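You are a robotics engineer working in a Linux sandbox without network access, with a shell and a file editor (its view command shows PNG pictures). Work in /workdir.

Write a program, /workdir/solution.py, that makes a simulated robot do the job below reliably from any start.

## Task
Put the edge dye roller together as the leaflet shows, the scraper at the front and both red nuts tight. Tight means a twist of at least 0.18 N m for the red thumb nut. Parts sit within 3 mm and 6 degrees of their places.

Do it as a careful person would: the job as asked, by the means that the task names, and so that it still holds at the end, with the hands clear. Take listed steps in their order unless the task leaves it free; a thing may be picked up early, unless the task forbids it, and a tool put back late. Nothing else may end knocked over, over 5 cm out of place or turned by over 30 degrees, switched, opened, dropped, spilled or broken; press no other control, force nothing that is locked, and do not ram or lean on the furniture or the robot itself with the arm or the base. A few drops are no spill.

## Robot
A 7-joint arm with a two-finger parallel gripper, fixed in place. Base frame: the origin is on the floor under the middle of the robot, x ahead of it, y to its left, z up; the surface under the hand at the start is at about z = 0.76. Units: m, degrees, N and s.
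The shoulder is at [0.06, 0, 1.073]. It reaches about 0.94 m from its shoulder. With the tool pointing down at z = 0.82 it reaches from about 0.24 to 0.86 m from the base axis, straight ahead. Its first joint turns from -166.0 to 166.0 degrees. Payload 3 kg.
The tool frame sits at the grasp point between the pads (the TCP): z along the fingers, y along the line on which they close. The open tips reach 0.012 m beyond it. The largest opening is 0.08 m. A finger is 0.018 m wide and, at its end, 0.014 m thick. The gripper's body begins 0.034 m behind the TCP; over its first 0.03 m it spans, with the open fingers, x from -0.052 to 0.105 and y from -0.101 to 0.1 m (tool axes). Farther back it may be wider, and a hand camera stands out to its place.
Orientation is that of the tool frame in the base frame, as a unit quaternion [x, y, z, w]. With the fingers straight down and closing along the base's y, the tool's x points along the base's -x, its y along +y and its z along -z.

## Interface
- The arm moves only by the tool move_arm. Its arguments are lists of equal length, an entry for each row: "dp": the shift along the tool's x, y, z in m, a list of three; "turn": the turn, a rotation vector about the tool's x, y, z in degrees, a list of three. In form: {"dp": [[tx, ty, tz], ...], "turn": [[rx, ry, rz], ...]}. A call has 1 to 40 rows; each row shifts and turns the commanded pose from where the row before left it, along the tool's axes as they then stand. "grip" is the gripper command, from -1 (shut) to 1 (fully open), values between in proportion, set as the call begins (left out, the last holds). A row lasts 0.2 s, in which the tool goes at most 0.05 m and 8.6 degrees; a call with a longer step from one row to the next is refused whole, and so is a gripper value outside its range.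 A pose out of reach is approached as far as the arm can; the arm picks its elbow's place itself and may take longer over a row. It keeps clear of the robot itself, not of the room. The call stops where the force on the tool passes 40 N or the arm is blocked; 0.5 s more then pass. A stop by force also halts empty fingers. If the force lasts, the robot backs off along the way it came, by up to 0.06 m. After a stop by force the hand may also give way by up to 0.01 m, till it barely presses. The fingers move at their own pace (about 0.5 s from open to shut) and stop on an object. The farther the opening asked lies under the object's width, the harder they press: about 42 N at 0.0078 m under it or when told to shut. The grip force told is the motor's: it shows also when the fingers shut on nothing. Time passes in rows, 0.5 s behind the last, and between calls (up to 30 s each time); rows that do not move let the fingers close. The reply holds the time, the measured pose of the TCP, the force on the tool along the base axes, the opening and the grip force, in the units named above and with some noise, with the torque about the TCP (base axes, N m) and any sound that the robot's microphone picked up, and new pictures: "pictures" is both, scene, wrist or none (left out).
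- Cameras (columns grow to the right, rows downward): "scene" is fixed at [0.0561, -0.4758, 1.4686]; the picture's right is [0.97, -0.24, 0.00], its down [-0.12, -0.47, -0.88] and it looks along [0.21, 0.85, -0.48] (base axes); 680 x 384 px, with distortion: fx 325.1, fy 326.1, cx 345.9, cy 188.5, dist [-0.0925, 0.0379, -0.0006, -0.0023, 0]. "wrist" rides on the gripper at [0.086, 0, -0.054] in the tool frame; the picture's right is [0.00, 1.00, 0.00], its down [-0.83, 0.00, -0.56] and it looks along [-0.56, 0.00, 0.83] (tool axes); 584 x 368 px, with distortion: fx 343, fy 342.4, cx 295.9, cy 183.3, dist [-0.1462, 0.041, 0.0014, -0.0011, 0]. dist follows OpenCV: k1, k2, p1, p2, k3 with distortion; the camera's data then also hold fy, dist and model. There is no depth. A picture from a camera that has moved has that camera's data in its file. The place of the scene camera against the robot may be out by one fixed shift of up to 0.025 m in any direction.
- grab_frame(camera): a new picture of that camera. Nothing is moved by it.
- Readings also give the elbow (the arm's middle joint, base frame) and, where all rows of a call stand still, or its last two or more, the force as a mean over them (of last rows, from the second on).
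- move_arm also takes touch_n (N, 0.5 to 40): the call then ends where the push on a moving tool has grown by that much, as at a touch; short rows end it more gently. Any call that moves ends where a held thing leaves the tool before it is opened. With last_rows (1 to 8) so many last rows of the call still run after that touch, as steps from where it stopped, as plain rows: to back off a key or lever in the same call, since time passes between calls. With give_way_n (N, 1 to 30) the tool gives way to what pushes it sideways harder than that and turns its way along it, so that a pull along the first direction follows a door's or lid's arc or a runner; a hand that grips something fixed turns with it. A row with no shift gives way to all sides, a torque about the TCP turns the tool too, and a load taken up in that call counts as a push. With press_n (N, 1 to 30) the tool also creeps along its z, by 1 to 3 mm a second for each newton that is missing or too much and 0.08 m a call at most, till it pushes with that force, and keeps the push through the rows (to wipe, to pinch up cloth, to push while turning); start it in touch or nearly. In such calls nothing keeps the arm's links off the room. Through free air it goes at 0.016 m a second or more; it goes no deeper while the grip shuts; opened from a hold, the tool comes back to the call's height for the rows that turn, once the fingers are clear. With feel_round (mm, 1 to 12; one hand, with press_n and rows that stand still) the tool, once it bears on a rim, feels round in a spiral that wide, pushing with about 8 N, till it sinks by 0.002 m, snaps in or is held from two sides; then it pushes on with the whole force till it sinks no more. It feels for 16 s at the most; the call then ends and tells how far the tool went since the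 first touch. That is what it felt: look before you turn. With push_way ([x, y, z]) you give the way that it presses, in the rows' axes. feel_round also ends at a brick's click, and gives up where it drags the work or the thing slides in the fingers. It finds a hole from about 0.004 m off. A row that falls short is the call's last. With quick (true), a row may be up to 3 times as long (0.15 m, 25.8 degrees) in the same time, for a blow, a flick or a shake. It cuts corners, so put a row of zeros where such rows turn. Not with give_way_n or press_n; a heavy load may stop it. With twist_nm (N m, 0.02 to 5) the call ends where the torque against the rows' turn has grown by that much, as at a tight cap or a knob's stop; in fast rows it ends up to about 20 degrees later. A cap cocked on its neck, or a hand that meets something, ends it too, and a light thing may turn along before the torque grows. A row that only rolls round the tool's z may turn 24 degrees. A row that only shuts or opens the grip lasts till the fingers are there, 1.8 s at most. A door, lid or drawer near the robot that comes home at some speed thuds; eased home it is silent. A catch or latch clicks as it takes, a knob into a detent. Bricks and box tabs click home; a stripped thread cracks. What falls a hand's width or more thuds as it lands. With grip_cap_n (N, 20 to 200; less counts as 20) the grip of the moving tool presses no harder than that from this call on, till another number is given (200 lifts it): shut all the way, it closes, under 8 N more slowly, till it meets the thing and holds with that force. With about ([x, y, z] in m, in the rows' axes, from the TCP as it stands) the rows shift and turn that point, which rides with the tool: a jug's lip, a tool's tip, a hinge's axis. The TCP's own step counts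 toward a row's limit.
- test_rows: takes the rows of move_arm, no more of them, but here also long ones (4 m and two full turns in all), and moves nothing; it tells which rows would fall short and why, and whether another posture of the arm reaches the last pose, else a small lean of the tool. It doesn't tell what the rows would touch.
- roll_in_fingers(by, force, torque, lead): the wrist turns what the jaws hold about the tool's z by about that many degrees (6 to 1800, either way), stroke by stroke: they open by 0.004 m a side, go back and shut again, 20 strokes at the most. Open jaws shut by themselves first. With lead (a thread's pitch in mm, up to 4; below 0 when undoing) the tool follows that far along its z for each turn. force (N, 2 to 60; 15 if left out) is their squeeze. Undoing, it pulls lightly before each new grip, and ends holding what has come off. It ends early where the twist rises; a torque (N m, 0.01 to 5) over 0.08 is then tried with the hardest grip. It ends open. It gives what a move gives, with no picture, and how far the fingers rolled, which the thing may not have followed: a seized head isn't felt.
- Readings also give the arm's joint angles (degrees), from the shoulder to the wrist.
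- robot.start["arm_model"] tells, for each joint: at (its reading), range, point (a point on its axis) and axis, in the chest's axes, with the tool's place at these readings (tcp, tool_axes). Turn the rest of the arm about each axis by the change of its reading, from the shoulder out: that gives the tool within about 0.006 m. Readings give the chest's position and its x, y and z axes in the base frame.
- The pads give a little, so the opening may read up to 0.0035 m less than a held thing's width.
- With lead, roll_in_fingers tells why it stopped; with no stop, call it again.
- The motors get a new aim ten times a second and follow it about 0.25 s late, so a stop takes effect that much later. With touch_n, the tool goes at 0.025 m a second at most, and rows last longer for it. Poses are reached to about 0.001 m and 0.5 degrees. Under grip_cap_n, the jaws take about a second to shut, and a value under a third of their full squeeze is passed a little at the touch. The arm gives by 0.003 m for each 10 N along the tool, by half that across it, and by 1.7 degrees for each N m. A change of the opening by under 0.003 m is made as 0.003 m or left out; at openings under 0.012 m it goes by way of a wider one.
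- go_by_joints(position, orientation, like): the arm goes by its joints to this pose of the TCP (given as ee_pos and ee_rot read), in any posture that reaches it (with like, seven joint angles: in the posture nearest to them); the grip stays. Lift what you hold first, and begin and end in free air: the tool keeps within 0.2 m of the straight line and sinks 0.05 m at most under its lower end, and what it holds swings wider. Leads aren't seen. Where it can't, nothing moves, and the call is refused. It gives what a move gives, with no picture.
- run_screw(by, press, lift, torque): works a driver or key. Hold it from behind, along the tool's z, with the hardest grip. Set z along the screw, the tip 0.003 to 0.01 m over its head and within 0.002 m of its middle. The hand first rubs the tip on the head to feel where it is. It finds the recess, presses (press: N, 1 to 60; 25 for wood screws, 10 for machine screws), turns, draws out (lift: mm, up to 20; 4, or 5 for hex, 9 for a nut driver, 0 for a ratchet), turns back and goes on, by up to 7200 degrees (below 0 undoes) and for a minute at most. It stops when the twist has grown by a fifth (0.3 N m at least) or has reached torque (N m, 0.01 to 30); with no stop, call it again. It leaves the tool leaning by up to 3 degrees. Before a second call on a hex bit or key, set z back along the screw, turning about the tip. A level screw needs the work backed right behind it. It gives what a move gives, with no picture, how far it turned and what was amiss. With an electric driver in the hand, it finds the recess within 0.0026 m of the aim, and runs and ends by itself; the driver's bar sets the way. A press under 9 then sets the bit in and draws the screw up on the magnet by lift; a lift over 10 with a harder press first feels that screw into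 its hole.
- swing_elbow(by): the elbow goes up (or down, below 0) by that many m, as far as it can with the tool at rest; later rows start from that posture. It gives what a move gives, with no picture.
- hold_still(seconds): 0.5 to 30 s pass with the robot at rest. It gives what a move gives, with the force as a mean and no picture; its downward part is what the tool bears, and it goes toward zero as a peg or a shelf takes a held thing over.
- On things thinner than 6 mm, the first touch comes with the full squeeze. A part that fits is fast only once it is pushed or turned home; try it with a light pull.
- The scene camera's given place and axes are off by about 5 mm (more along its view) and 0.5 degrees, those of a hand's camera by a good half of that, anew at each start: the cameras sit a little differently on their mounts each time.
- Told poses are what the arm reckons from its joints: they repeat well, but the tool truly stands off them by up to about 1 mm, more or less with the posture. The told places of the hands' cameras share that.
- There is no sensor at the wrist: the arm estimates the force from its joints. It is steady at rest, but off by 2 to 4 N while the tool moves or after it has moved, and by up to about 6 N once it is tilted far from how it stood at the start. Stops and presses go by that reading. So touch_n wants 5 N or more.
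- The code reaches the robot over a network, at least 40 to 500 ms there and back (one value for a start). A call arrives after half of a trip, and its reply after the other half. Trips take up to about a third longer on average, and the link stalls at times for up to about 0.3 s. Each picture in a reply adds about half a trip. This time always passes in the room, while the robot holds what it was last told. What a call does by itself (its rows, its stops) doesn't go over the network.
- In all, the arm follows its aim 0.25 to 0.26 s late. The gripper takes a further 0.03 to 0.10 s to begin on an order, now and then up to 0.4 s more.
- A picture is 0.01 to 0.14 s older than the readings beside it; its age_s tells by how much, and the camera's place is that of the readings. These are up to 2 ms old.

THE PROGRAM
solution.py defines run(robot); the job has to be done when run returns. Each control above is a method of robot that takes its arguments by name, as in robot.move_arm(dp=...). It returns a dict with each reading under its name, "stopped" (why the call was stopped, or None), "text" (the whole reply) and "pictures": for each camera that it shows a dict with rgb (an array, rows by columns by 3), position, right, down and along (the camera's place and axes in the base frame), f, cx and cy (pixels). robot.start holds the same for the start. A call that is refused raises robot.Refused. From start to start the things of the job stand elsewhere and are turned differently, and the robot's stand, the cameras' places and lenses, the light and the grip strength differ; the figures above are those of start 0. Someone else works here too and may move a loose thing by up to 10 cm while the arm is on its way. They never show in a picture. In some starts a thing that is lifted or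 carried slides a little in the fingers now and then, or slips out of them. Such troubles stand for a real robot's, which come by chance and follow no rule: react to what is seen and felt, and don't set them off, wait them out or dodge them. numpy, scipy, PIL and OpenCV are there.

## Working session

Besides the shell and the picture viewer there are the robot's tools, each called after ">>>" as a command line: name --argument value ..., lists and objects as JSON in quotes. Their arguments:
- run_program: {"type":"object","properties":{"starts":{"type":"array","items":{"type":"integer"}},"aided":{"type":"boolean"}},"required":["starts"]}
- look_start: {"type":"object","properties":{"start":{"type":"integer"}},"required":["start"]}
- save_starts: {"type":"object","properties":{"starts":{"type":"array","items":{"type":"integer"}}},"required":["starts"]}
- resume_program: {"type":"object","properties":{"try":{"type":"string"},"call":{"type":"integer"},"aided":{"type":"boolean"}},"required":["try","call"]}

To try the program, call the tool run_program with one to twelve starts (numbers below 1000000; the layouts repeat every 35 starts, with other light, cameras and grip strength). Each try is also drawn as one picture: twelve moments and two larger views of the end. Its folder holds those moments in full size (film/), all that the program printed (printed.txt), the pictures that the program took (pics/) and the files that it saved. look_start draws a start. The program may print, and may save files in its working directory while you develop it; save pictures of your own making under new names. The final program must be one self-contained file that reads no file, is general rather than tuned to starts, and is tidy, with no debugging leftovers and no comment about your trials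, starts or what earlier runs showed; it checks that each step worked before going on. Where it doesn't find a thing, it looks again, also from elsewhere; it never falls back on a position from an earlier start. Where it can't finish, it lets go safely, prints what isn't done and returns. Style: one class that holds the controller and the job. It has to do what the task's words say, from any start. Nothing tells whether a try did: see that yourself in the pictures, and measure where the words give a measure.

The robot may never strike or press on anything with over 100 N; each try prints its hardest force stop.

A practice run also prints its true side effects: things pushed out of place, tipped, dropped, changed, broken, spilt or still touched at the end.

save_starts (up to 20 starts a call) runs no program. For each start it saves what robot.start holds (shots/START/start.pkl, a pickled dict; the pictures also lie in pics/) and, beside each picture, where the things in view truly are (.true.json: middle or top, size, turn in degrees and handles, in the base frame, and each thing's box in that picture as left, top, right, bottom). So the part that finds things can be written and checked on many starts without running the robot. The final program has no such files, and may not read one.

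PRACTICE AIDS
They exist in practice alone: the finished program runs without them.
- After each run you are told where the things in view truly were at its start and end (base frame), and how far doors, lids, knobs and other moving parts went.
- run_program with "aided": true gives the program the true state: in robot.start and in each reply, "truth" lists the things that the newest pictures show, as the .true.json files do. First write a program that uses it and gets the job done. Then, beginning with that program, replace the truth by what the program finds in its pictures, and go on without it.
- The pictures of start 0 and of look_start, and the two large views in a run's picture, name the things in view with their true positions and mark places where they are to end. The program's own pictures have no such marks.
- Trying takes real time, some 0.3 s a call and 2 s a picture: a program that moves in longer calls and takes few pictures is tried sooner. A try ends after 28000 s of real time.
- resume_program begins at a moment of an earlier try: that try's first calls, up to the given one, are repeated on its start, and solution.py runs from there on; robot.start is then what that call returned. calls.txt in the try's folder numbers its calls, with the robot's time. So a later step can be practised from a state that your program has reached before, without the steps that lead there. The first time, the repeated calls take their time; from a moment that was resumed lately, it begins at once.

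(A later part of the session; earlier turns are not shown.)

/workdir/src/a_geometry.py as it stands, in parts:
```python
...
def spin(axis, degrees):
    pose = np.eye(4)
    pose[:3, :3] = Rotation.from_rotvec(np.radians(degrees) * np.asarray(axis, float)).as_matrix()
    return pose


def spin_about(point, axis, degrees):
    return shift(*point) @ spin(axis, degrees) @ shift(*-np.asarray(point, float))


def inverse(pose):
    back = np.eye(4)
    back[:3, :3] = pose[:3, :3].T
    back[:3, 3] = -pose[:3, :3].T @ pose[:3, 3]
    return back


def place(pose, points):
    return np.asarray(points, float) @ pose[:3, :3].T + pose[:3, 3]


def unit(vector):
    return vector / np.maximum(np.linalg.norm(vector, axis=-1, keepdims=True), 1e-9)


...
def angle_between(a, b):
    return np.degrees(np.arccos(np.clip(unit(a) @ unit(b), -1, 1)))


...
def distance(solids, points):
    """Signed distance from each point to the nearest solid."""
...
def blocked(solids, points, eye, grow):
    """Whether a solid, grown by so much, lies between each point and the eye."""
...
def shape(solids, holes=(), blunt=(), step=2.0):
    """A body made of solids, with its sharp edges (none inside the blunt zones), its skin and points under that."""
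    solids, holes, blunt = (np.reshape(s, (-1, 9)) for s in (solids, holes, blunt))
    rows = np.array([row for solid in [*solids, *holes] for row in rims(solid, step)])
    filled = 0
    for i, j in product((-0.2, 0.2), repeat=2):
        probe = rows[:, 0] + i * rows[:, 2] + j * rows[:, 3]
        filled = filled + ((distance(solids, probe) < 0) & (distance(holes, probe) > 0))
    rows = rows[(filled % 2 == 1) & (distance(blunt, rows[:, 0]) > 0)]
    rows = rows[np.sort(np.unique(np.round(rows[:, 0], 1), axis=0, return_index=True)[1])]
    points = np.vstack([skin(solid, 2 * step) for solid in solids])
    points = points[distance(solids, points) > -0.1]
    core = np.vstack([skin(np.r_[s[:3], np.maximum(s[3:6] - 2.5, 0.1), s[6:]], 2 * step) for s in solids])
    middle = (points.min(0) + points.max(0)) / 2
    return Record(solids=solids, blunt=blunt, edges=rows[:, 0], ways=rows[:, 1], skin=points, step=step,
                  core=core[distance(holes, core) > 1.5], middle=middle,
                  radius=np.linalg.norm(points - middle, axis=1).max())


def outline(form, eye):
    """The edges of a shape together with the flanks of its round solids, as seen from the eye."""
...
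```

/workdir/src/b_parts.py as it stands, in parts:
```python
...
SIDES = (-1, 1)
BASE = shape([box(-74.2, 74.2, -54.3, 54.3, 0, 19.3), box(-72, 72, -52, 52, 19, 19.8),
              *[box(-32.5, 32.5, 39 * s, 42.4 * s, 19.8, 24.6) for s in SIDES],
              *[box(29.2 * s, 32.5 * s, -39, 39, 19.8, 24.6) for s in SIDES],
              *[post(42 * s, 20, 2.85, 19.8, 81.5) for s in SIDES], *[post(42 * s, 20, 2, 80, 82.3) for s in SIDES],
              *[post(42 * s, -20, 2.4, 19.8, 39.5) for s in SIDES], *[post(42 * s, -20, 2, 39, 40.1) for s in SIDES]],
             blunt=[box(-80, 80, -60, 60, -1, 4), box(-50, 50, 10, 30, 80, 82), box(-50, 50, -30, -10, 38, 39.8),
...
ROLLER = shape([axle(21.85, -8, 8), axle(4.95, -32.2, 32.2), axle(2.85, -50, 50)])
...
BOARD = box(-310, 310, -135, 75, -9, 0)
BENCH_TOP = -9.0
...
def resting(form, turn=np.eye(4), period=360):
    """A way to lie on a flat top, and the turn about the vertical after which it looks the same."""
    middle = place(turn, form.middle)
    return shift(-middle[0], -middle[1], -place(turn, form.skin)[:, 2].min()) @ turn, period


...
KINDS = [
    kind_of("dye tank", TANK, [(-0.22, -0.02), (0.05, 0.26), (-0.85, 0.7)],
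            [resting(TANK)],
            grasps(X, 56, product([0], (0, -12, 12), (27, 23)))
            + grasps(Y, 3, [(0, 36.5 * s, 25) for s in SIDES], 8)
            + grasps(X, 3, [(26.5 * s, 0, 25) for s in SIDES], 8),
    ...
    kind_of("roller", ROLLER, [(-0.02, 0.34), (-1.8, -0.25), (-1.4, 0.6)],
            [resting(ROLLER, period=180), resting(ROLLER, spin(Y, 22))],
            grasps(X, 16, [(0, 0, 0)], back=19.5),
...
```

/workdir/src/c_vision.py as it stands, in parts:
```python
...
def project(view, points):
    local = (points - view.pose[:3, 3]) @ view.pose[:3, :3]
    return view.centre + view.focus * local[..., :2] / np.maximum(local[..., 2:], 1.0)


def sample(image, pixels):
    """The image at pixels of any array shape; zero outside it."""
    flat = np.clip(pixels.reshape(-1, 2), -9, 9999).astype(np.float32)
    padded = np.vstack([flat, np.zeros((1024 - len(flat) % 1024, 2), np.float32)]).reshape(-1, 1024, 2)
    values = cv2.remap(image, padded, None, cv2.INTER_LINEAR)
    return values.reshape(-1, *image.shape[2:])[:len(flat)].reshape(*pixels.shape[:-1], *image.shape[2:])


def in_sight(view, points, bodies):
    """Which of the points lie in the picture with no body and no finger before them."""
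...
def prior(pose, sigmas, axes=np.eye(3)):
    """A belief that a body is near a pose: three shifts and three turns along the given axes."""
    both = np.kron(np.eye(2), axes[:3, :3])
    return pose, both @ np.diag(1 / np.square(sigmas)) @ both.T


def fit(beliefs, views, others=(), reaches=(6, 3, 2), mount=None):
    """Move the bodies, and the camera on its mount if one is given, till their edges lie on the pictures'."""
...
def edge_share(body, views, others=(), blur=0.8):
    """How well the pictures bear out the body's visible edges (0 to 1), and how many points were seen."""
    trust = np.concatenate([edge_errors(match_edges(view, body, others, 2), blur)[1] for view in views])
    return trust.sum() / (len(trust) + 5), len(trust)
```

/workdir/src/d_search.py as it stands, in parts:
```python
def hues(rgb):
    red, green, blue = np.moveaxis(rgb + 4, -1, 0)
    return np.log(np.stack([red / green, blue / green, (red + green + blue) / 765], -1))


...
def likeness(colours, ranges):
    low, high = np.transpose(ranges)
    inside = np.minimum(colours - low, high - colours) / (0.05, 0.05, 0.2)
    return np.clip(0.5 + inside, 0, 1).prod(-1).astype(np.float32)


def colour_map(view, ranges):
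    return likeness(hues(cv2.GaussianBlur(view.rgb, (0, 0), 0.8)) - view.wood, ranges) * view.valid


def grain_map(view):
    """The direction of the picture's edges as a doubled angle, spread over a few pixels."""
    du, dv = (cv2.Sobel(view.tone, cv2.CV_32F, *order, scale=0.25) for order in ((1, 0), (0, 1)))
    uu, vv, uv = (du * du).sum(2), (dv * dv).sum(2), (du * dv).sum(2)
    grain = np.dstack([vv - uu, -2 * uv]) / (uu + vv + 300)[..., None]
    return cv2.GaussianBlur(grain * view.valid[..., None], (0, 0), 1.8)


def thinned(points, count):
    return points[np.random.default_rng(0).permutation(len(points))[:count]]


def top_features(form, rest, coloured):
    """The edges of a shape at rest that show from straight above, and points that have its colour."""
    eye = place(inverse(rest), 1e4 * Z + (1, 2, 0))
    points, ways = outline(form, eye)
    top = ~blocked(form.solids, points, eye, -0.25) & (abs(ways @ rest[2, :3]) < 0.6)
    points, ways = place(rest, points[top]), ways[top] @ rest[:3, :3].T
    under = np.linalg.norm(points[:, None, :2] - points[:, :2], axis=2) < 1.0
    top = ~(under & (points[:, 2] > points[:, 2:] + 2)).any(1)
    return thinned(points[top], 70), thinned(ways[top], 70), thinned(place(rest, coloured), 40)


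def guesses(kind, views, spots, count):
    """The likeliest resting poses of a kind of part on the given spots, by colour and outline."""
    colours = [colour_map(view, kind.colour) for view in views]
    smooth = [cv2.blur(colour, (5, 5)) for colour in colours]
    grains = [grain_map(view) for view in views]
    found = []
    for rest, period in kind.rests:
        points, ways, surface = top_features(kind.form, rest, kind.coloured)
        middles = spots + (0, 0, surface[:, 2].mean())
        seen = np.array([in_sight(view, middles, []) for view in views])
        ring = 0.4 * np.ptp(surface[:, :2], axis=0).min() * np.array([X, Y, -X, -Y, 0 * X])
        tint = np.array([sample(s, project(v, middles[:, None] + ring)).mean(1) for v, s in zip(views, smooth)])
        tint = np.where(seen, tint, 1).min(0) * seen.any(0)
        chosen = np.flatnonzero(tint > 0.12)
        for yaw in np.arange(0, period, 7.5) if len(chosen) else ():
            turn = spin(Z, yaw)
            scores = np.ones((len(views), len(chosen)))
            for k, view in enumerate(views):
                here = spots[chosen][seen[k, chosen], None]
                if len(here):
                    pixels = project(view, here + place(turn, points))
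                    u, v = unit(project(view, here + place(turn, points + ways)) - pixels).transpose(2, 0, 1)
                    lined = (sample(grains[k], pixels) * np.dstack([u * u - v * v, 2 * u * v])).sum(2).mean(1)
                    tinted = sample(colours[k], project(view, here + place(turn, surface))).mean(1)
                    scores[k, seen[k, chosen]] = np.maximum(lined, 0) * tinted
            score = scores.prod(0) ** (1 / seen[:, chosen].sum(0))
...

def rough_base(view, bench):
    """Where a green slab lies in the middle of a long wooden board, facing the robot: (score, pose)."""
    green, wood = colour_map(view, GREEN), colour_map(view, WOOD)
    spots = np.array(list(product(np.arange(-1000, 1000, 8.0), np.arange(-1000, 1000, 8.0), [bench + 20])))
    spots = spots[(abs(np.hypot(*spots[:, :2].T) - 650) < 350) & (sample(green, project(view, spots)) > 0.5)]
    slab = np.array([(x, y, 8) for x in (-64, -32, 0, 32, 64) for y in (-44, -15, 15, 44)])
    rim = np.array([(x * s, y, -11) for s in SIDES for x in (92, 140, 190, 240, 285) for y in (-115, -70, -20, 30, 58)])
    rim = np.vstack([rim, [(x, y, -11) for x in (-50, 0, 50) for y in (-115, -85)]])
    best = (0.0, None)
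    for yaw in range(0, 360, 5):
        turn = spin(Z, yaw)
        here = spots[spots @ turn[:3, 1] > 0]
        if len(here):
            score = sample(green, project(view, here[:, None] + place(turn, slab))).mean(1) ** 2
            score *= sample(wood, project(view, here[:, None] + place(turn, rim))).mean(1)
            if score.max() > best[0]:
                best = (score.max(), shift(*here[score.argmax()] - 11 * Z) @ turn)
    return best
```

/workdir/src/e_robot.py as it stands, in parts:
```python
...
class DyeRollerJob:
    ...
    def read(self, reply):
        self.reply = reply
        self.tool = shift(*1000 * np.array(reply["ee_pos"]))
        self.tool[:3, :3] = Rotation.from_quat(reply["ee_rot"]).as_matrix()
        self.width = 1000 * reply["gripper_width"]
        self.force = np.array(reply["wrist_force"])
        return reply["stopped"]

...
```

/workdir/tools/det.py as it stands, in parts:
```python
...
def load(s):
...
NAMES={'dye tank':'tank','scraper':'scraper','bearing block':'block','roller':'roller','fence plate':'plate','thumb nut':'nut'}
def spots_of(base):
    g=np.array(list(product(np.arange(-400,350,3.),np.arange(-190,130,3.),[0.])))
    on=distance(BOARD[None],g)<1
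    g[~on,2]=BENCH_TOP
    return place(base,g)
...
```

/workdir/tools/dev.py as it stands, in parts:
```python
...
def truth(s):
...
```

View /workdir/view/a.png

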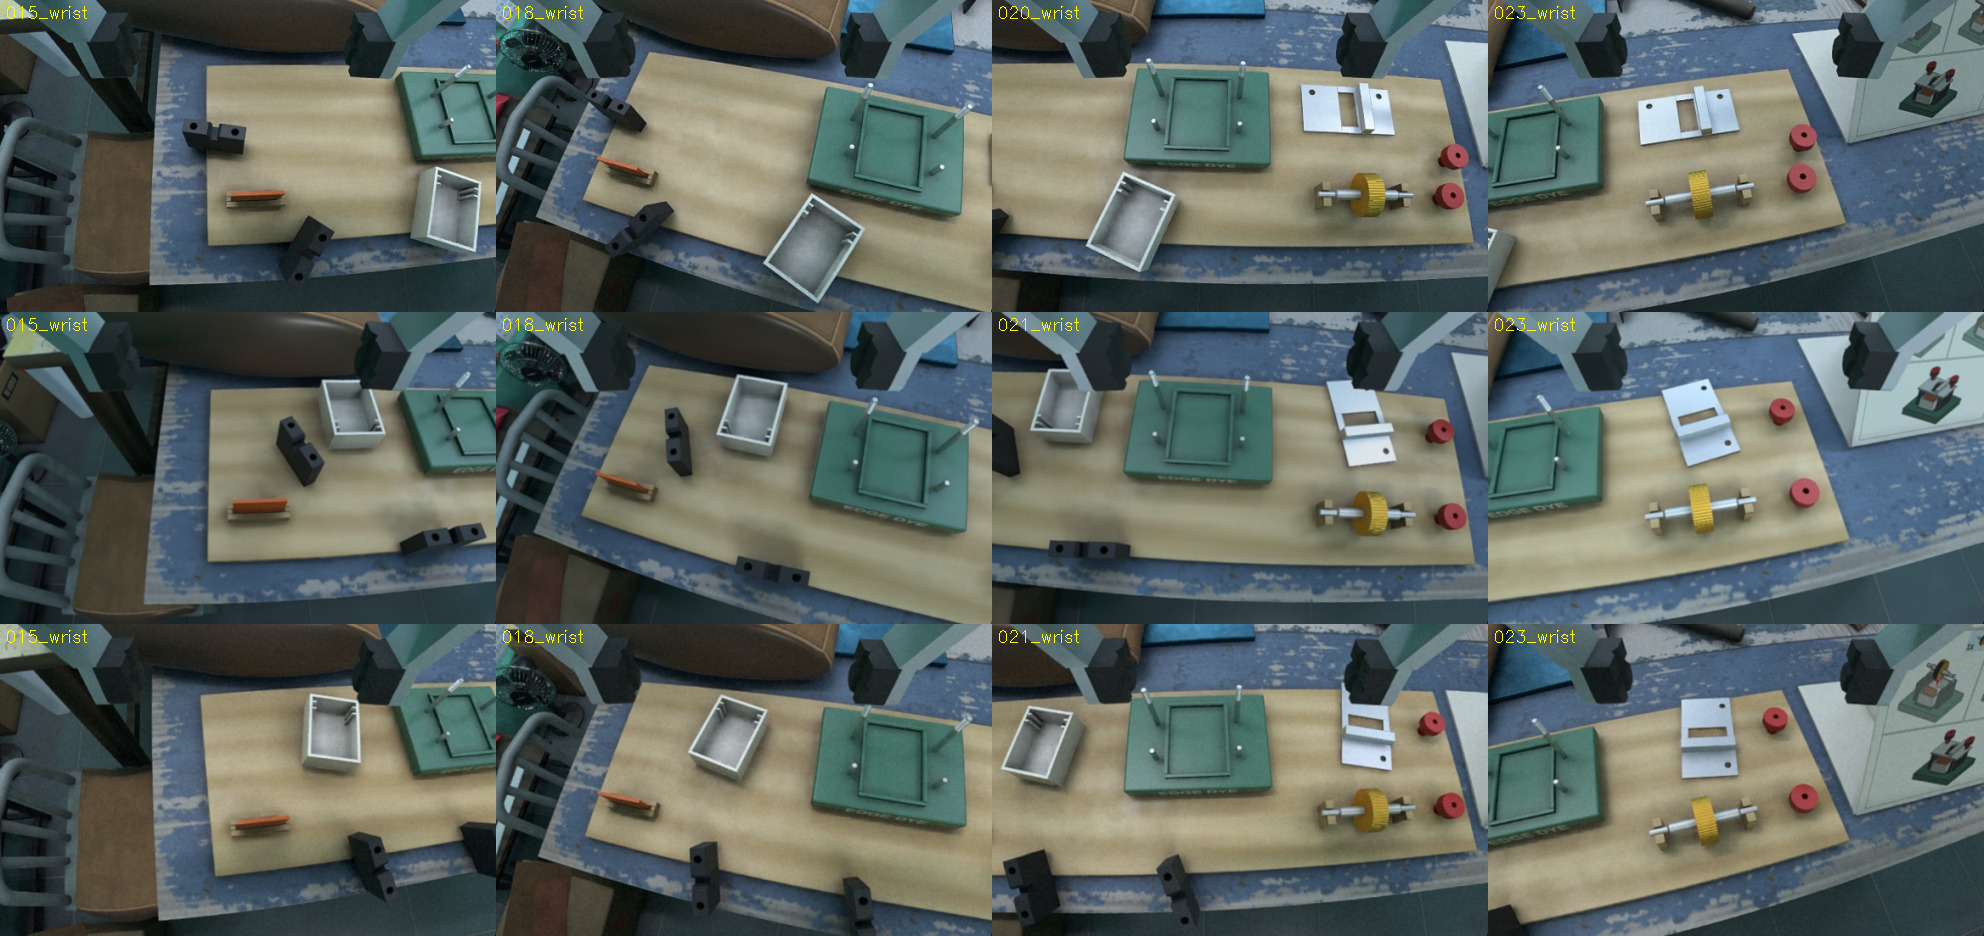

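```bash
cd /workdir; python - <<'EOF'
p='src/a_geometry.py'; s=open(p).read()
s=s.replace('''    return Record(solids=solids, blunt=blunt, edges=rows[:, 0], ways=rows[:, 1], skin=points, step=step,
                  core=core[distance(holes, core) > 1.5], middle=middle,
''','''    return Record(solids=solids, blunt=blunt, edges=rows[:, 0], ways=rows[:, 1], faces=rows[:, 2:], step=step,
                  skin=points, core=core[distance(holes, core) > 1.5], middle=middle,
''')
open(p,'w').write(s)
p='src/d_search.py'; s=open(p).read()
a=s.index('def thinned'); b=s.index('def rough_base')
s=s[:a]+'''def thinned(points, count):
    return points[np.random.default_rng(0).permutation(len(points))[:count]]


def lying_poses(form, rest, spots):
    """The poses of a part put down on the spots: on the board, on the bench, or leaning from one to the other."""
    poses = np.tile(rest, (len(spots), 1, 1))
    poses[:, :2, 3] += spots
    skin_points = place(rest, form.skin)
    foot = skin_points[skin_points[:, 2] < 2]
    beyond = abs(spots - BOARD[:2]) - BOARD[3:5]
    for k, side in product((0, 1), SIDES):
        out, over = side * np.eye(3)[k], beyond[:, k]
        here = (beyond.argmax(1) == k) & (side * (spots[:, k] - BOARD[k]) > 0) & (over > 0)
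        leaning = here & (over < (-foot @ out).max()) & ((foot @ out).max() > 15)
        poses[here & ~leaning, 2, 3] += BENCH_TOP
        for gap in np.unique(over[leaning]):
            tilt = np.degrees(np.arcsin(-BENCH_TOP / (gap + (foot @ out).max())))
            rows = leaning & (over == gap)
            poses[rows] = spin_about(out * (side * BOARD[k] + BOARD[3 + k]), np.cross(Z, out), tilt) @ poses[rows]
    return poses


def place_all(poses, points):
    return points @ poses[:, :3, :3].transpose(0, 2, 1) + poses[:, None, :3, 3]


def over_views(views, poses, point, score):
    """The geometric mean of a score over those views in which each pose is in sight."""
    total, count = np.ones(len(poses)), np.zeros(len(poses))
    for k, view in enumerate(views):
        seen = in_sight(view, place_all(poses, point[None])[:, 0], [])
        if seen.any():
            total[seen] *= np.maximum(score(k, view, poses[seen]), 0.01)
            count[seen] += 1
    return np.where(count > 0, total ** (1 / np.maximum(count, 1)), 0)


def guesses(kind, rest, period, views, base, spots, count):
    """The likeliest poses of a kind of part that rests in one way on the given spots, by colour and outline."""
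    form = kind.form
    colours = [colour_map(view, kind.colour) for view in views]
    grains = [grain_map(view) for view in views]
    hidden = [blocked(form.solids, form.edges, place(inverse(rest), 1e3 * Z + 400 * way), -0.25) for way in (X, Y, -X, -Y)]
    picked = thinned(np.flatnonzero(~np.all(hidden, 0)), 80)
    edges, ways, faces, inside = form.edges[picked], form.ways[picked], form.faces[picked], thinned(kind.coloured, 24)

    def tinted(k, view, poses):
        return sample(colours[k], project(view, place_all(poses, inside))).mean(1)

    def lined(k, view, poses):
        eyes = np.einsum("nji,nj->ni", poses[:, :3, :3], view.pose[:3, 3] - poses[:, :3, 3]) - form.middle
        facing = (np.einsum("mfi,ni->nmf", faces, unit(eyes)) > 0).any(2)
        pixels = project(view, place_all(poses, edges))
        u, v = unit(project(view, place_all(poses, edges + ways)) - pixels).transpose(2, 0, 1)
        match = (sample(grains[k], pixels) * np.dstack([u * u - v * v, 2 * u * v])).sum(2)
        return (match * facing).sum(1) / (facing.sum(1) + 1)

    found = []
    for yaw in np.arange(0, period, 7.5):
        poses = base @ lying_poses(form, spin(Z, yaw) @ rest, spots)
        tint = over_views(views, poses, form.middle, tinted)
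        if yaw == 0:
            near = tint > 0.1
            spots, poses, tint = spots[near], poses[near], tint[near]
        poses, tint = poses[tint > 0.3], tint[tint > 0.3]
        score = tint * over_views(views, poses, form.middle, lined)
        found += [(score[i], poses[i]) for i in np.argsort(-score)[:150]]
    best = []
    for score, pose in sorted(found, key=lambda entry: -entry[0]):
        if len(best) == count or score < 0.02:
            break
        rivals = [other for _, other in best if np.linalg.norm(place(pose, form.middle) - place(other, form.middle)) < 20]
        if len(rivals) < 2 and all(angle_between(pose[:3, 0], other[:3, 0]) > 40 for other in rivals):
            best.append((score, pose))
    return best


'''+s[b:]
open(p,'w').write(s)
p='tools/det.py'; s=open(p).read()
a=s.index('def spots_of'); 
s=s[:a]+'''SPOTS=np.array(list(product(np.arange(-400,350,3.),np.arange(-190,130,3.))))
if __name__=='__main__':
    for s in map(int,sys.argv[1:]):
        base,V=load(s); tb,T=truth(s)
        for kind in KINDS:
          for r,(rest,period) in enumerate(kind.rests):
            t=time.time()
            G=guesses(kind,rest,period,V,base,SPOTS,6)
            out=[]
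            for b in T:
                if b.name!=NAMES[kind.name]: continue
                c=place(inverse(tb)@b.pose,kind.form.middle)
                d=[np.linalg.norm((place(inverse(base)@g,kind.form.middle)-c)[:2]) for _,g in G]
                k=[i for i,x in enumerate(d) if x<10]
                out.append((k, round(min(d+[999]),1), b.tilt))
            print(s,kind.name,r,np.array([x for x,_ in G]),out,round(time.time()-t,1))
'''
open(p,'w').write(s)
EOF
cd tools; (python det.py 2 3 4 5  > /tmp/d1 & python det.py 7 16 17 22 > /tmp/d2; wait); cat /tmp/d1 /tmp/d2 | sed 's/np.float64//g'
```

```text
2 dye tank 0 [0.3  0.27 0.07 0.07 0.06 0.05] [([0, 1], (1.6), 17)] 5.3
2 scraper 0 [0.33 0.22 0.21 0.17 0.14 0.08] [([0, 1], (2.2), 0)] 0.4
2 bearing block 0 [0.34 0.32 0.22 0.11 0.1  0.1 ] [([1, 4], (0.8), 0), ([0, 2], (0.7), 0)] 3.6
2 bearing block 1 [0.17 0.13 0.13 0.12 0.1  0.1 ] [([], (13.4), 0), ([2], (0.7), 0)] 6.6
2 roller 0 [0.18 0.15 0.12 0.07 0.02] [([1], (0.8), 0)] 0.5
2 roller 1 [0.09 0.05 0.05 0.05 0.05 0.04] [([], (13.3), 0)] 0.6
2 fence plate 0 [0.45 0.4  0.12 0.12 0.12 0.1 ] [([0, 1], (0.3), 0)] 7.4
2 thumb nut 0 [0.46 0.41] [([1], (1.1), 0), ([0], (0.8), 0)] 0.3
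3 dye tank 0 [0.33 0.28 0.12 0.11 0.1  0.09] [([0, 1], (1.8), 0)] 6.0
3 scraper 0 [0.23 0.16 0.12 0.1  0.07] [([0, 1], (2.2), 0)] 0.4
3 bearing block 0 [0.4  0.17 0.16 0.11 0.1  0.1 ] [([0], (0.5), 0), ([], (20.0), 90)] 3.5
3 bearing block 1 [0.21 0.15 0.12 0.12 0.12 0.11] [([], (11.0), 0), ([1], (8.6), 90)] 6.2
3 roller 0 [0.16 0.15 0.11 0.07 0.07 0.03] [([0], (0.7), 0)] 0.5
3 roller 1 [0.07 0.06 0.04 0.04 0.04 0.03] [([1], (7.0), 0)] 0.6
3 fence plate 0 [0.5  0.42 0.16 0.12 0.1  0.1 ] [([0, 1], (0.3), 0)] 7.0
3 thumb nut 0 [0.45 0.45] [([1], (1.5), 0), ([0], (1.4), 0)] 0.3
4 dye tank 0 [0.36 0.35 0.13 0.12 0.11 0.11] [([0, 1], (1.7), 0)] 6.4
4 scraper 0 [0.18 0.13 0.08 0.04 0.03] [([0, 1], (2.2), 0)] 0.3
4 bearing block 0 [0.26 0.24 0.22 0.19 0.19 0.18] [([2], (1.4), 17), ([0], (1.6), 0)] 5.1
4 bearing block 1 [0.17 0.15 0.14 0.13 0.12 0.12] [([], (45.9), 17), ([4], (9.9), 0)] 10.0
4 roller 0 [0.11 0.1  0.07 0.06 0.03] [([], (14.6), 0)] 0.5
4 roller 1 [0.14 0.1  0.09 0.06 0.04 0.04] [([], (11.3), 0)] 0.6
4 fence plate 0 [0.46 0.41 0.14 0.13 0.13 0.11] [([0, 1], (0.3), 0)] 5.4
4 thumb nut 0 [0.44 0.43] [([1], (1.5), 0), ([0], (1.4), 0)] 0.3
5 dye tank 0 [0.38 0.36 0.14 0.12 0.11 0.1 ] [([0, 1], (1.0), 0)] 5.4
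5 scraper 0 [0.23 0.18 0.09 0.03 0.03] [([0, 1], (2.8), 0)] 0.3
5 bearing block 0 [0.24 0.22 0.22 0.2  0.2  0.19] [([2], (1.4), 0), ([3], (1.0), 0)] 4.1
5 bearing block 1 [0.22 0.19 0.18 0.17 0.15 0.13] [([], (185.3), 0), ([], (165.1), 0)] 7.9
5 roller 0 [0.15 0.12 0.08 0.06 0.05 0.02] [([0], (0.0), 0)] 0.4
5 roller 1 [0.14 0.09 0.06 0.05 0.05 0.03] [([], (10.8), 0)] 0.6
5 fence plate 0 [0.36 0.32 0.19 0.15 0.13 0.12] [([0, 1], (1.4), 0)] 6.7
5 thumb nut 0 [0.47 0.45] [([0], (1.0), 0), ([1], (1.0), 0)] 0.3
7 dye tank 0 [0.43 0.36 0.15 0.12 0.12 0.1 ] [([0, 1], (0.7), 0)] 5.6
7 scraper 0 [0.17 0.11 0.08 0.04 0.04 0.03] [([0, 1], (1.4), 0)] 0.3
7 bearing block 0 [0.27 0.26 0.26 0.25 0.19 0.18] [([], (138.2), 14), ([3], (1.4), 15)] 5.4
7 bearing block 1 [0.17 0.16 0.15 0.15 0.14 0.14] [([], (95.8), 14), ([], (69.7), 15)] 9.7
7 roller 0 [0.15 0.12 0.08 0.06 0.05 0.03] [([0], (0.7), 0)] 0.5
7 roller 1 [0.15 0.1  0.08 0.06 0.06 0.04] [([], (11.3), 0)] 0.6
7 fence plate 0 [0.33 0.28 0.14 0.14 0.11 0.11] [([0, 1], (1.0), 0)] 6.9
7 thumb nut 0 [0.47 0.42] [([0], (1.5), 0), ([1], (1.4), 0)] 0.3
16 dye tank 0 [0.35 0.33 0.25 0.2  0.14 0.12] [([0, 1], (2.5), 11)] 4.8
16 scraper 0 [0.21 0.16 0.12 0.03 0.02] [([0, 1], (2.2), 0)] 0.3
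16 bearing block 0 [0.4  0.33 0.2  0.17 0.15 0.15] [([1, 5], (1.2), 0), ([0, 2], (0.7), 0)] 4.3
16 bearing block 1 [0.21 0.16 0.16 0.15 0.13 0.13] [([], (225.6), 0), ([], (224.7), 0)] 8.6
16 roller 0 [0.16 0.12 0.1  0.07 0.05 0.02] [([0], (0.8), 0)] 0.4
16 roller 1 [0.1  0.09 0.08 0.05 0.04 0.03] [([], (12.1), 0)] 0.6
16 fence plate 0 [0.44 0.4  0.23 0.2  0.15 0.13] [([0, 1], (0.3), 0)] 5.9
16 thumb nut 0 [0.48 0.44] [([0], (0.6), 0), ([1], (0.8), 0)] 0.3
17 dye tank 0 [0.4  0.33 0.13 0.11 0.09 0.08] [([0, 1], (1.8), 0)] 6.7
17 scraper 0 [0.18 0.09 0.08 0.03] [([0, 2], (1.4), 0)] 0.3
17 bearing block 0 [0.31 0.29 0.23 0.2  0.17 0.16] [([0], (2.5), 0), ([1, 2], (1.6), 0)] 4.7
17 bearing block 1 [0.24 0.17 0.16 0.16 0.15 0.13] [([], (123.1), 0), ([], (320.7), 0)] 9.0
17 roller 0 [0.14 0.12 0.11 0.06 0.06 0.02] [([0], (0.6), 0)] 0.4
17 roller 1 [0.07 0.06 0.05 0.05 0.05 0.04] [([3], (7.3), 0)] 0.6
17 fence plate 0 [0.24 0.2  0.11 0.11 0.09 0.08] [([0, 1], (1.9), 15)] 6.1
17 thumb nut 0 [0.49 0.45] [([0], (2.0), 0), ([1], (2.1), 0)] 0.3
22 dye tank 0 [0.38 0.32 0.13 0.12 0.12 0.1 ] [([0, 1], (1.8), 0)] 5.2
22 scraper 0 [0.31 0.18 0.15 0.14 0.11] [([0, 1], (1.4), 0)] 0.3
22 bearing block 0 [0.35 0.32 0.17 0.16 0.14 0.14] [([1], (0.6), 0), ([0], (0.9), 0)] 3.3
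22 bearing block 1 [0.2  0.19 0.14 0.14 0.13 0.12] [([], (13.9), 0), ([], (15.2), 0)] 6.4
22 roller 0 [0.15 0.08 0.07 0.06 0.06 0.02] [([0], (1.4), 23)] 0.5
22 roller 1 [0.06 0.05 0.05 0.04 0.04 0.04] [([0, 4], (9.7), 23)] 0.6
22 fence plate 0 [0.42 0.39 0.16 0.13 0.13 0.13] [([0, 1], (0.7), 0)] 7.3
22 thumb nut 0 [0.5  0.48] [([0], (0.6), 0), ([1], (0.8), 0)] 0.3
```

```bash
cd /workdir; python - <<'EOF'
p='src/d_search.py'; s=open(p).read()
a=s.index('def over_views'); b=s.index('def rough_base')
s=s[:a]+'''def over_views(views, poses, point, score):
    """The geometric mean of a score over those views in which each pose is in sight, and their number."""
    total, count = np.ones(len(poses)), np.zeros(len(poses))
    for k, view in enumerate(views):
        seen = in_sight(view, place_all(poses, point[None])[:, 0], [])
        if seen.any():
            total[seen] *= np.maximum(score(k, view, poses[seen]), 0.01)
            count[seen] += 1
    return np.where(count > 0, total ** (1 / np.maximum(count, 1)), 0), count


def guesses(kind, rest, period, views, base, spots, count):
    """The likeliest poses of a kind of part that rests in one way on the given spots, by colour and outline."""
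    form = kind.form
    colours = [colour_map(view, kind.colour) for view in views]
    grains = [grain_map(view) for view in views]
    eyes = [place(inverse(rest), 1e3 * Z + 400 * way) for way in (X, Y, -X, -Y)]
    edges, ways = outline(form, np.mean(eyes, 0) + 1)
    faces = np.vstack([form.faces, np.tile(rest[2, :3], (len(edges) - len(form.faces), 2, 1))])
    picked = thinned(np.flatnonzero(~np.all([blocked(form.solids, edges, eye, -0.25) for eye in eyes], 0)), 80)
    edges, ways, faces, inside = edges[picked], ways[picked], faces[picked], thinned(kind.coloured, 24)
    ring = np.array([(np.cos(a), np.sin(a)) for a in np.arange(0, 6.28, np.pi / 6)])

    def tinted(k, view, poses):
        return sample(colours[k], project(view, place_all(poses, inside))).mean(1)

    def lined(k, view, poses):
        toward = np.einsum("nji,nj->ni", poses[:, :3, :3], view.pose[:3, 3] - poses[:, :3, 3]) - form.middle
        facing = (np.einsum("mfi,ni->nmf", faces, toward) > 0).any(2)
        pixels = project(view, place_all(poses, edges))
        u, v = unit(project(view, place_all(poses, edges + ways)) - pixels).transpose(2, 0, 1)
        match = (sample(grains[k], pixels) * np.dstack([u * u - v * v, 2 * u * v])).sum(2)
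        around = np.take_along_axis(pixels, (pixels @ ring.T).argmax(1)[..., None], 1) + 5 * ring
        return (match * facing).sum(1) / (facing.sum(1) + 1) * (1 - sample(colours[k], around).mean(1))

    found = []
    for yaw in np.arange(0, period, 7.5):
        poses = base @ lying_poses(form, spin(Z, yaw) @ rest, spots)
        tint, seen = over_views(views, poses, form.middle, tinted)
        if yaw == 0:
            near = tint > 0.1
            spots, poses, tint, seen = spots[near], poses[near], tint[near], seen[near]
        poses, tint, seen = poses[tint > 0.3], tint[tint > 0.3], seen[tint > 0.3]
        score = tint * over_views(views, poses, form.middle, lined)[0] * seen / (seen + 0.5)
        found += [(score[i], poses[i]) for i in np.argsort(-score)[:150]]
    best = []
    for score, pose in sorted(found, key=lambda entry: -entry[0]):
        if len(best) == count or score < 0.02:
            break
        rivals = [other for _, other in best if np.linalg.norm(place(pose, form.middle) - place(other, form.middle)) < 20]
        if len(rivals) < 2 and all(angle_between(pose[:3, 0], other[:3, 0]) > 40 for other in rivals):
            best.append((score, pose))
    return best


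def quality(body, views, others):
    """How well the pictures bear out a part at its pose, by edges and by colour."""
    inside = place(body.pose, thinned(body.kind.coloured, 60))
    tints = [likeness(hues(sample(view.rgb, project(view, inside[in_sight(view, inside, others)]))) - view.wood,
                      body.kind.colour) for view in views]
    tints = np.concatenate(tints)
    return edge_share(body, views, others, 1.1)[0] * min(1.0, 1.5 * tints.sum() / (len(tints) + 3))


'''+s[b:]
open(p,'w').write(s)
p='src/b_parts.py'; s=open(p).read()
s=s.replace("[resting(ROLLER, period=180), resting(ROLLER, spin(Y, 22))]","[resting(ROLLER, period=180), resting(ROLLER, spin(Y, 23))]")
open(p,'w').write(s)
p='tools/det.py'; s=open(p).read()
a=s.index('SPOTS='); 
s=s[:a]+'''SPOTS=np.array(list(product(np.arange(-372,340,3.),np.arange(-171,110,3.))))
if __name__=='__main__':
    for s in map(int,sys.argv[1:]):
        base,V=load(s); tb,T=truth(s)
        B=Record(form=BASE,pose=base)
        for kind in KINDS:
          t=time.time(); R=[]
          for r,(rest,period) in enumerate(kind.rests):
            G=guesses(kind,rest,period,V,base,SPOTS,6)
            for sc,g in G:
                if sc<0.35*G[0][0]: continue
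                b=Record(form=kind.form,kind=kind,pose=g)
                fit([(b,prior(g,(4,4,2,2,2,4)))],V,[B],(5,3,2))
                d=[np.linalg.norm(place(inverse(base)@b.pose,kind.form.middle)[:2]-place(inverse(tb)@t_.pose,kind.form.middle)[:2]) for t_ in T if t_.name==NAMES[kind.name]]
                k=int(np.argmin(d)); t_=[t_ for t_ in T if t_.name==NAMES[kind.name]][k]
                yaw=angle_between(b.pose[:3,0]*(1,1,0),t_.pose[:3,0])
                R.append((quality(b,V,[B]),sc,r,k,min(d),yaw))
          R.sort(reverse=True)
          print(s,kind.name.ljust(14),' | '.join('q%.2f s%.2f r%d #%d d%.1f y%d'%r for r in R[:4]),round(time.time()-t,1))
'''
open(p,'w').write(s)
EOF
cd tools; (python det.py 2 3 4 5  > /tmp/d1 & python det.py 7 16 17 22 > /tmp/d2; wait); cat /tmp/d1 /tmp/d2 | sed 's/np.float64//g'
```

```text
2 dye tank       q0.74 s0.26 r0 #0 d0.3 y0 | q0.65 s0.22 r0 #0 d0.3 y179 5.3
2 scraper        q0.71 s0.17 r0 #0 d0.5 y179 | q0.71 s0.30 r0 #0 d0.5 y0 | q0.47 s0.15 r0 #0 d23.8 y0 | q0.32 s0.11 r0 #0 d19.8 y0 0.4
2 bearing block  q0.75 s0.15 r0 #1 d0.5 y179 | q0.75 s0.23 r0 #1 d0.5 y0 | q0.70 s0.24 r0 #0 d0.9 y0 | q0.28 s0.04 r1 #1 d25.4 y169 7.4
2 roller         q0.61 s0.23 r0 #0 d1.0 y0 | q0.61 s0.11 r0 #0 d1.0 y179 | q0.42 s0.10 r1 #0 d0.7 y1 | q0.32 s0.07 r1 #0 d6.3 y179 1.2
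2 fence plate    q0.75 s0.32 r0 #0 d0.4 y0 | q0.57 s0.27 r0 #0 d0.5 y179 6.9
2 thumb nut      q0.76 s0.33 r0 #1 d0.6 y0 | q0.75 s0.31 r0 #0 d0.3 y2 0.3
3 dye tank       q0.65 s0.27 r0 #0 d0.7 y0 | q0.64 s0.24 r0 #0 d0.7 y179 6.3
3 scraper        q0.59 s0.20 r0 #0 d1.0 y0 | q0.52 s0.10 r0 #0 d5.3 y179 | q0.27 s0.09 r0 #0 d24.3 y0 | q0.23 s0.08 r0 #0 d18.8 y1 0.4
3 bearing block  q0.70 s0.26 r0 #0 d0.7 y179 | q0.40 s0.08 r1 #1 d1.7 y3 | q0.21 s0.10 r1 #0 d10.0 y101 | q0.21 s0.05 r1 #1 d18.1 y161 7.8
3 roller         q0.55 s0.25 r0 #0 d0.8 y0 | q0.55 s0.11 r0 #0 d0.8 y179 | q0.39 s0.10 r1 #0 d1.4 y0 | q0.33 s0.07 r1 #0 d6.7 y179 1.3
3 fence plate    q0.70 s0.30 r0 #0 d0.2 y0 | q0.51 s0.26 r0 #0 d0.3 y179 7.2
3 thumb nut      q0.70 s0.35 r0 #0 d0.5 y4 | q0.70 s0.33 r0 #1 d0.2 y3 0.4
4 dye tank       q0.72 s0.29 r0 #0 d0.9 y0 | q0.66 s0.24 r0 #0 d0.9 y179 6.4
4 scraper        q0.69 s0.13 r0 #0 d0.2 y179 | q0.69 s0.20 r0 #0 d0.1 y0 0.3
4 bearing block  q0.68 s0.13 r0 #1 d1.1 y179 | q0.62 s0.09 r0 #0 d0.4 y0 | q0.41 s0.14 r0 #0 d76.2 y59 | q0.40 s0.11 r0 #0 d96.8 y59 10.9
4 roller         q0.61 s0.13 r0 #0 d0.6 y179 | q0.60 s0.21 r0 #0 d0.6 y0 | q0.36 s0.12 r1 #0 d1.3 y7 | q0.33 s0.06 r1 #0 d4.1 y174 1.1
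4 fence plate    q0.76 s0.33 r0 #0 d0.2 y0 | q0.58 s0.31 r0 #0 d0.4 y179 5.5
4 thumb nut      q0.76 s0.35 r0 #0 d0.6 y0 | q0.74 s0.35 r0 #1 d0.7 y21 0.3
5 dye tank       q0.65 s0.28 r0 #0 d0.6 y0 | q0.62 s0.30 r0 #0 d0.6 y179 5.4
5 scraper        q0.60 s0.20 r0 #0 d1.2 y0 | q0.49 s0.16 r0 #0 d1.1 y174 0.3
5 bearing block  q0.68 s0.17 r0 #1 d0.5 y0 | q0.62 s0.15 r0 #0 d0.4 y179 | q0.37 s0.06 r0 #0 d23.2 y178 | q0.32 s0.08 r1 #0 d13.4 y177 8.3
5 roller         q0.57 s0.25 r0 #0 d0.2 y0 | q0.56 s0.12 r0 #0 d0.3 y179 | q0.34 s0.07 r1 #0 d1.6 y176 | q0.31 s0.12 r1 #0 d1.6 y6 1.0
5 fence plate    q0.73 s0.31 r0 #0 d0.8 y0 | q0.52 s0.27 r0 #0 d0.7 y179 6.3
5 thumb nut      q0.73 s0.36 r0 #0 d0.7 y1 | q0.71 s0.33 r0 #1 d0.6 y1 0.3
7 dye tank       q0.68 s0.33 r0 #0 d0.9 y0 | q0.61 s0.26 r0 #0 d0.9 y179 5.9
7 scraper        q0.61 s0.15 r0 #0 d1.1 y0 | q0.61 s0.10 r0 #0 d0.6 y179 | q0.25 s0.06 r0 #0 d24.3 y6 0.4
7 bearing block  q0.63 s0.16 r0 #1 d0.3 y0 | q0.61 s0.09 r0 #0 d0.8 y0 | q0.32 s0.08 r0 #1 d2.5 y76 | q0.31 s0.10 r0 #0 d23.8 y71 10.4
7 roller         q0.60 s0.11 r0 #0 d0.5 y179 | q0.60 s0.25 r0 #0 d0.5 y0 | q0.35 s0.06 r1 #0 d0.9 y175 | q0.31 s0.11 r1 #0 d2.4 y6 1.2
7 fence plate    q0.71 s0.24 r0 #0 d0.7 y0 | q0.54 s0.20 r0 #0 d0.8 y179 | q0.27 s0.08 r0 #0 d353.6 y175 6.9
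7 thumb nut      q0.73 s0.37 r0 #0 d0.2 y0 | q0.72 s0.32 r0 #1 d0.4 y0 0.4
16 dye tank       q0.70 s0.26 r0 #0 d1.3 y0 | q0.66 s0.27 r0 #0 d1.3 y179 | q0.34 s0.12 r0 #0 d30.7 y0 4.9
16 scraper        q0.64 s0.20 r0 #0 d0.5 y0 | q0.45 s0.12 r0 #0 d3.3 y171 0.4
16 bearing block  q0.74 s0.37 r0 #0 d0.4 y179 | q0.72 s0.27 r0 #1 d0.4 y0 | q0.71 s0.15 r0 #1 d0.4 y179 | q0.25 s0.10 r1 #0 d6.2 y168 10.4
16 roller         q0.59 s0.26 r0 #0 d1.0 y0 | q0.59 s0.11 r0 #0 d1.0 y179 | q0.36 s0.11 r1 #0 d2.1 y3 | q0.31 s0.06 r1 #0 d1.9 y175 1.1
16 fence plate    q0.75 s0.32 r0 #0 d0.5 y0 | q0.56 s0.31 r0 #0 d0.4 y179 | q0.37 s0.11 r0 #0 d504.4 y106 | q0.37 s0.14 r0 #0 d504.4 y73 6.2
16 thumb nut      q0.74 s0.38 r0 #0 d1.0 y0 | q0.74 s0.35 r0 #1 d1.1 y0 0.3
17 dye tank       q0.65 s0.32 r0 #0 d0.3 y0 | q0.59 s0.26 r0 #0 d0.3 y179 6.9
17 scraper        q0.50 s0.13 r0 #0 d0.3 y0 | q0.37 s0.07 r0 #0 d2.6 y173 0.4
17 bearing block  q0.68 s0.28 r0 #0 d0.6 y0 | q0.60 s0.24 r0 #1 d0.4 y179 | q0.35 s0.16 r0 #1 d2.9 y8 | q0.23 s0.09 r1 #1 d14.5 y176 10.0
17 roller         q0.57 s0.25 r0 #0 d1.0 y0 | q0.57 s0.11 r0 #0 d1.0 y179 | q0.35 s0.09 r1 #0 d1.1 y1 | q0.28 s0.06 r1 #0 d4.6 y178 1.1
17 fence plate    q0.66 s0.22 r0 #0 d0.2 y0 | q0.48 s0.15 r0 #0 d0.2 y179 | q0.26 s0.09 r0 #0 d296.3 y167 5.7
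17 thumb nut      q0.73 s0.34 r0 #0 d1.1 y96 | q0.73 s0.38 r0 #1 d0.7 y113 0.3
22 dye tank       q0.68 s0.29 r0 #0 d1.0 y0 | q0.63 s0.22 r0 #0 d1.0 y179 5.8
22 scraper        q0.65 s0.25 r0 #0 d0.3 y0 | q0.54 s0.13 r0 #0 d6.1 y179 | q0.35 s0.10 r0 #0 d20.4 y0 | q0.20 s0.09 r0 #0 d23.7 y0 0.4
22 bearing block  q0.71 s0.29 r0 #0 d0.6 y0 | q0.67 s0.22 r0 #1 d1.0 y179 | q0.32 s0.15 r1 #1 d15.0 y33 | q0.28 s0.09 r1 #0 d14.3 y154 7.1
22 roller         q0.55 s0.20 r0 #0 d0.8 y179 | q0.29 s0.05 r1 #0 d6.8 y3 | q0.29 s0.06 r1 #0 d2.6 y177 | q0.10 s0.03 r1 #0 d17.0 y33 1.1
22 fence plate    q0.74 s0.30 r0 #0 d1.1 y0 | q0.55 s0.26 r0 #0 d0.9 y179 6.6
22 thumb nut      q0.75 s0.36 r0 #1 d0.9 y0 | q0.74 s0.38 r0 #0 d0.7 y2 0.3
```

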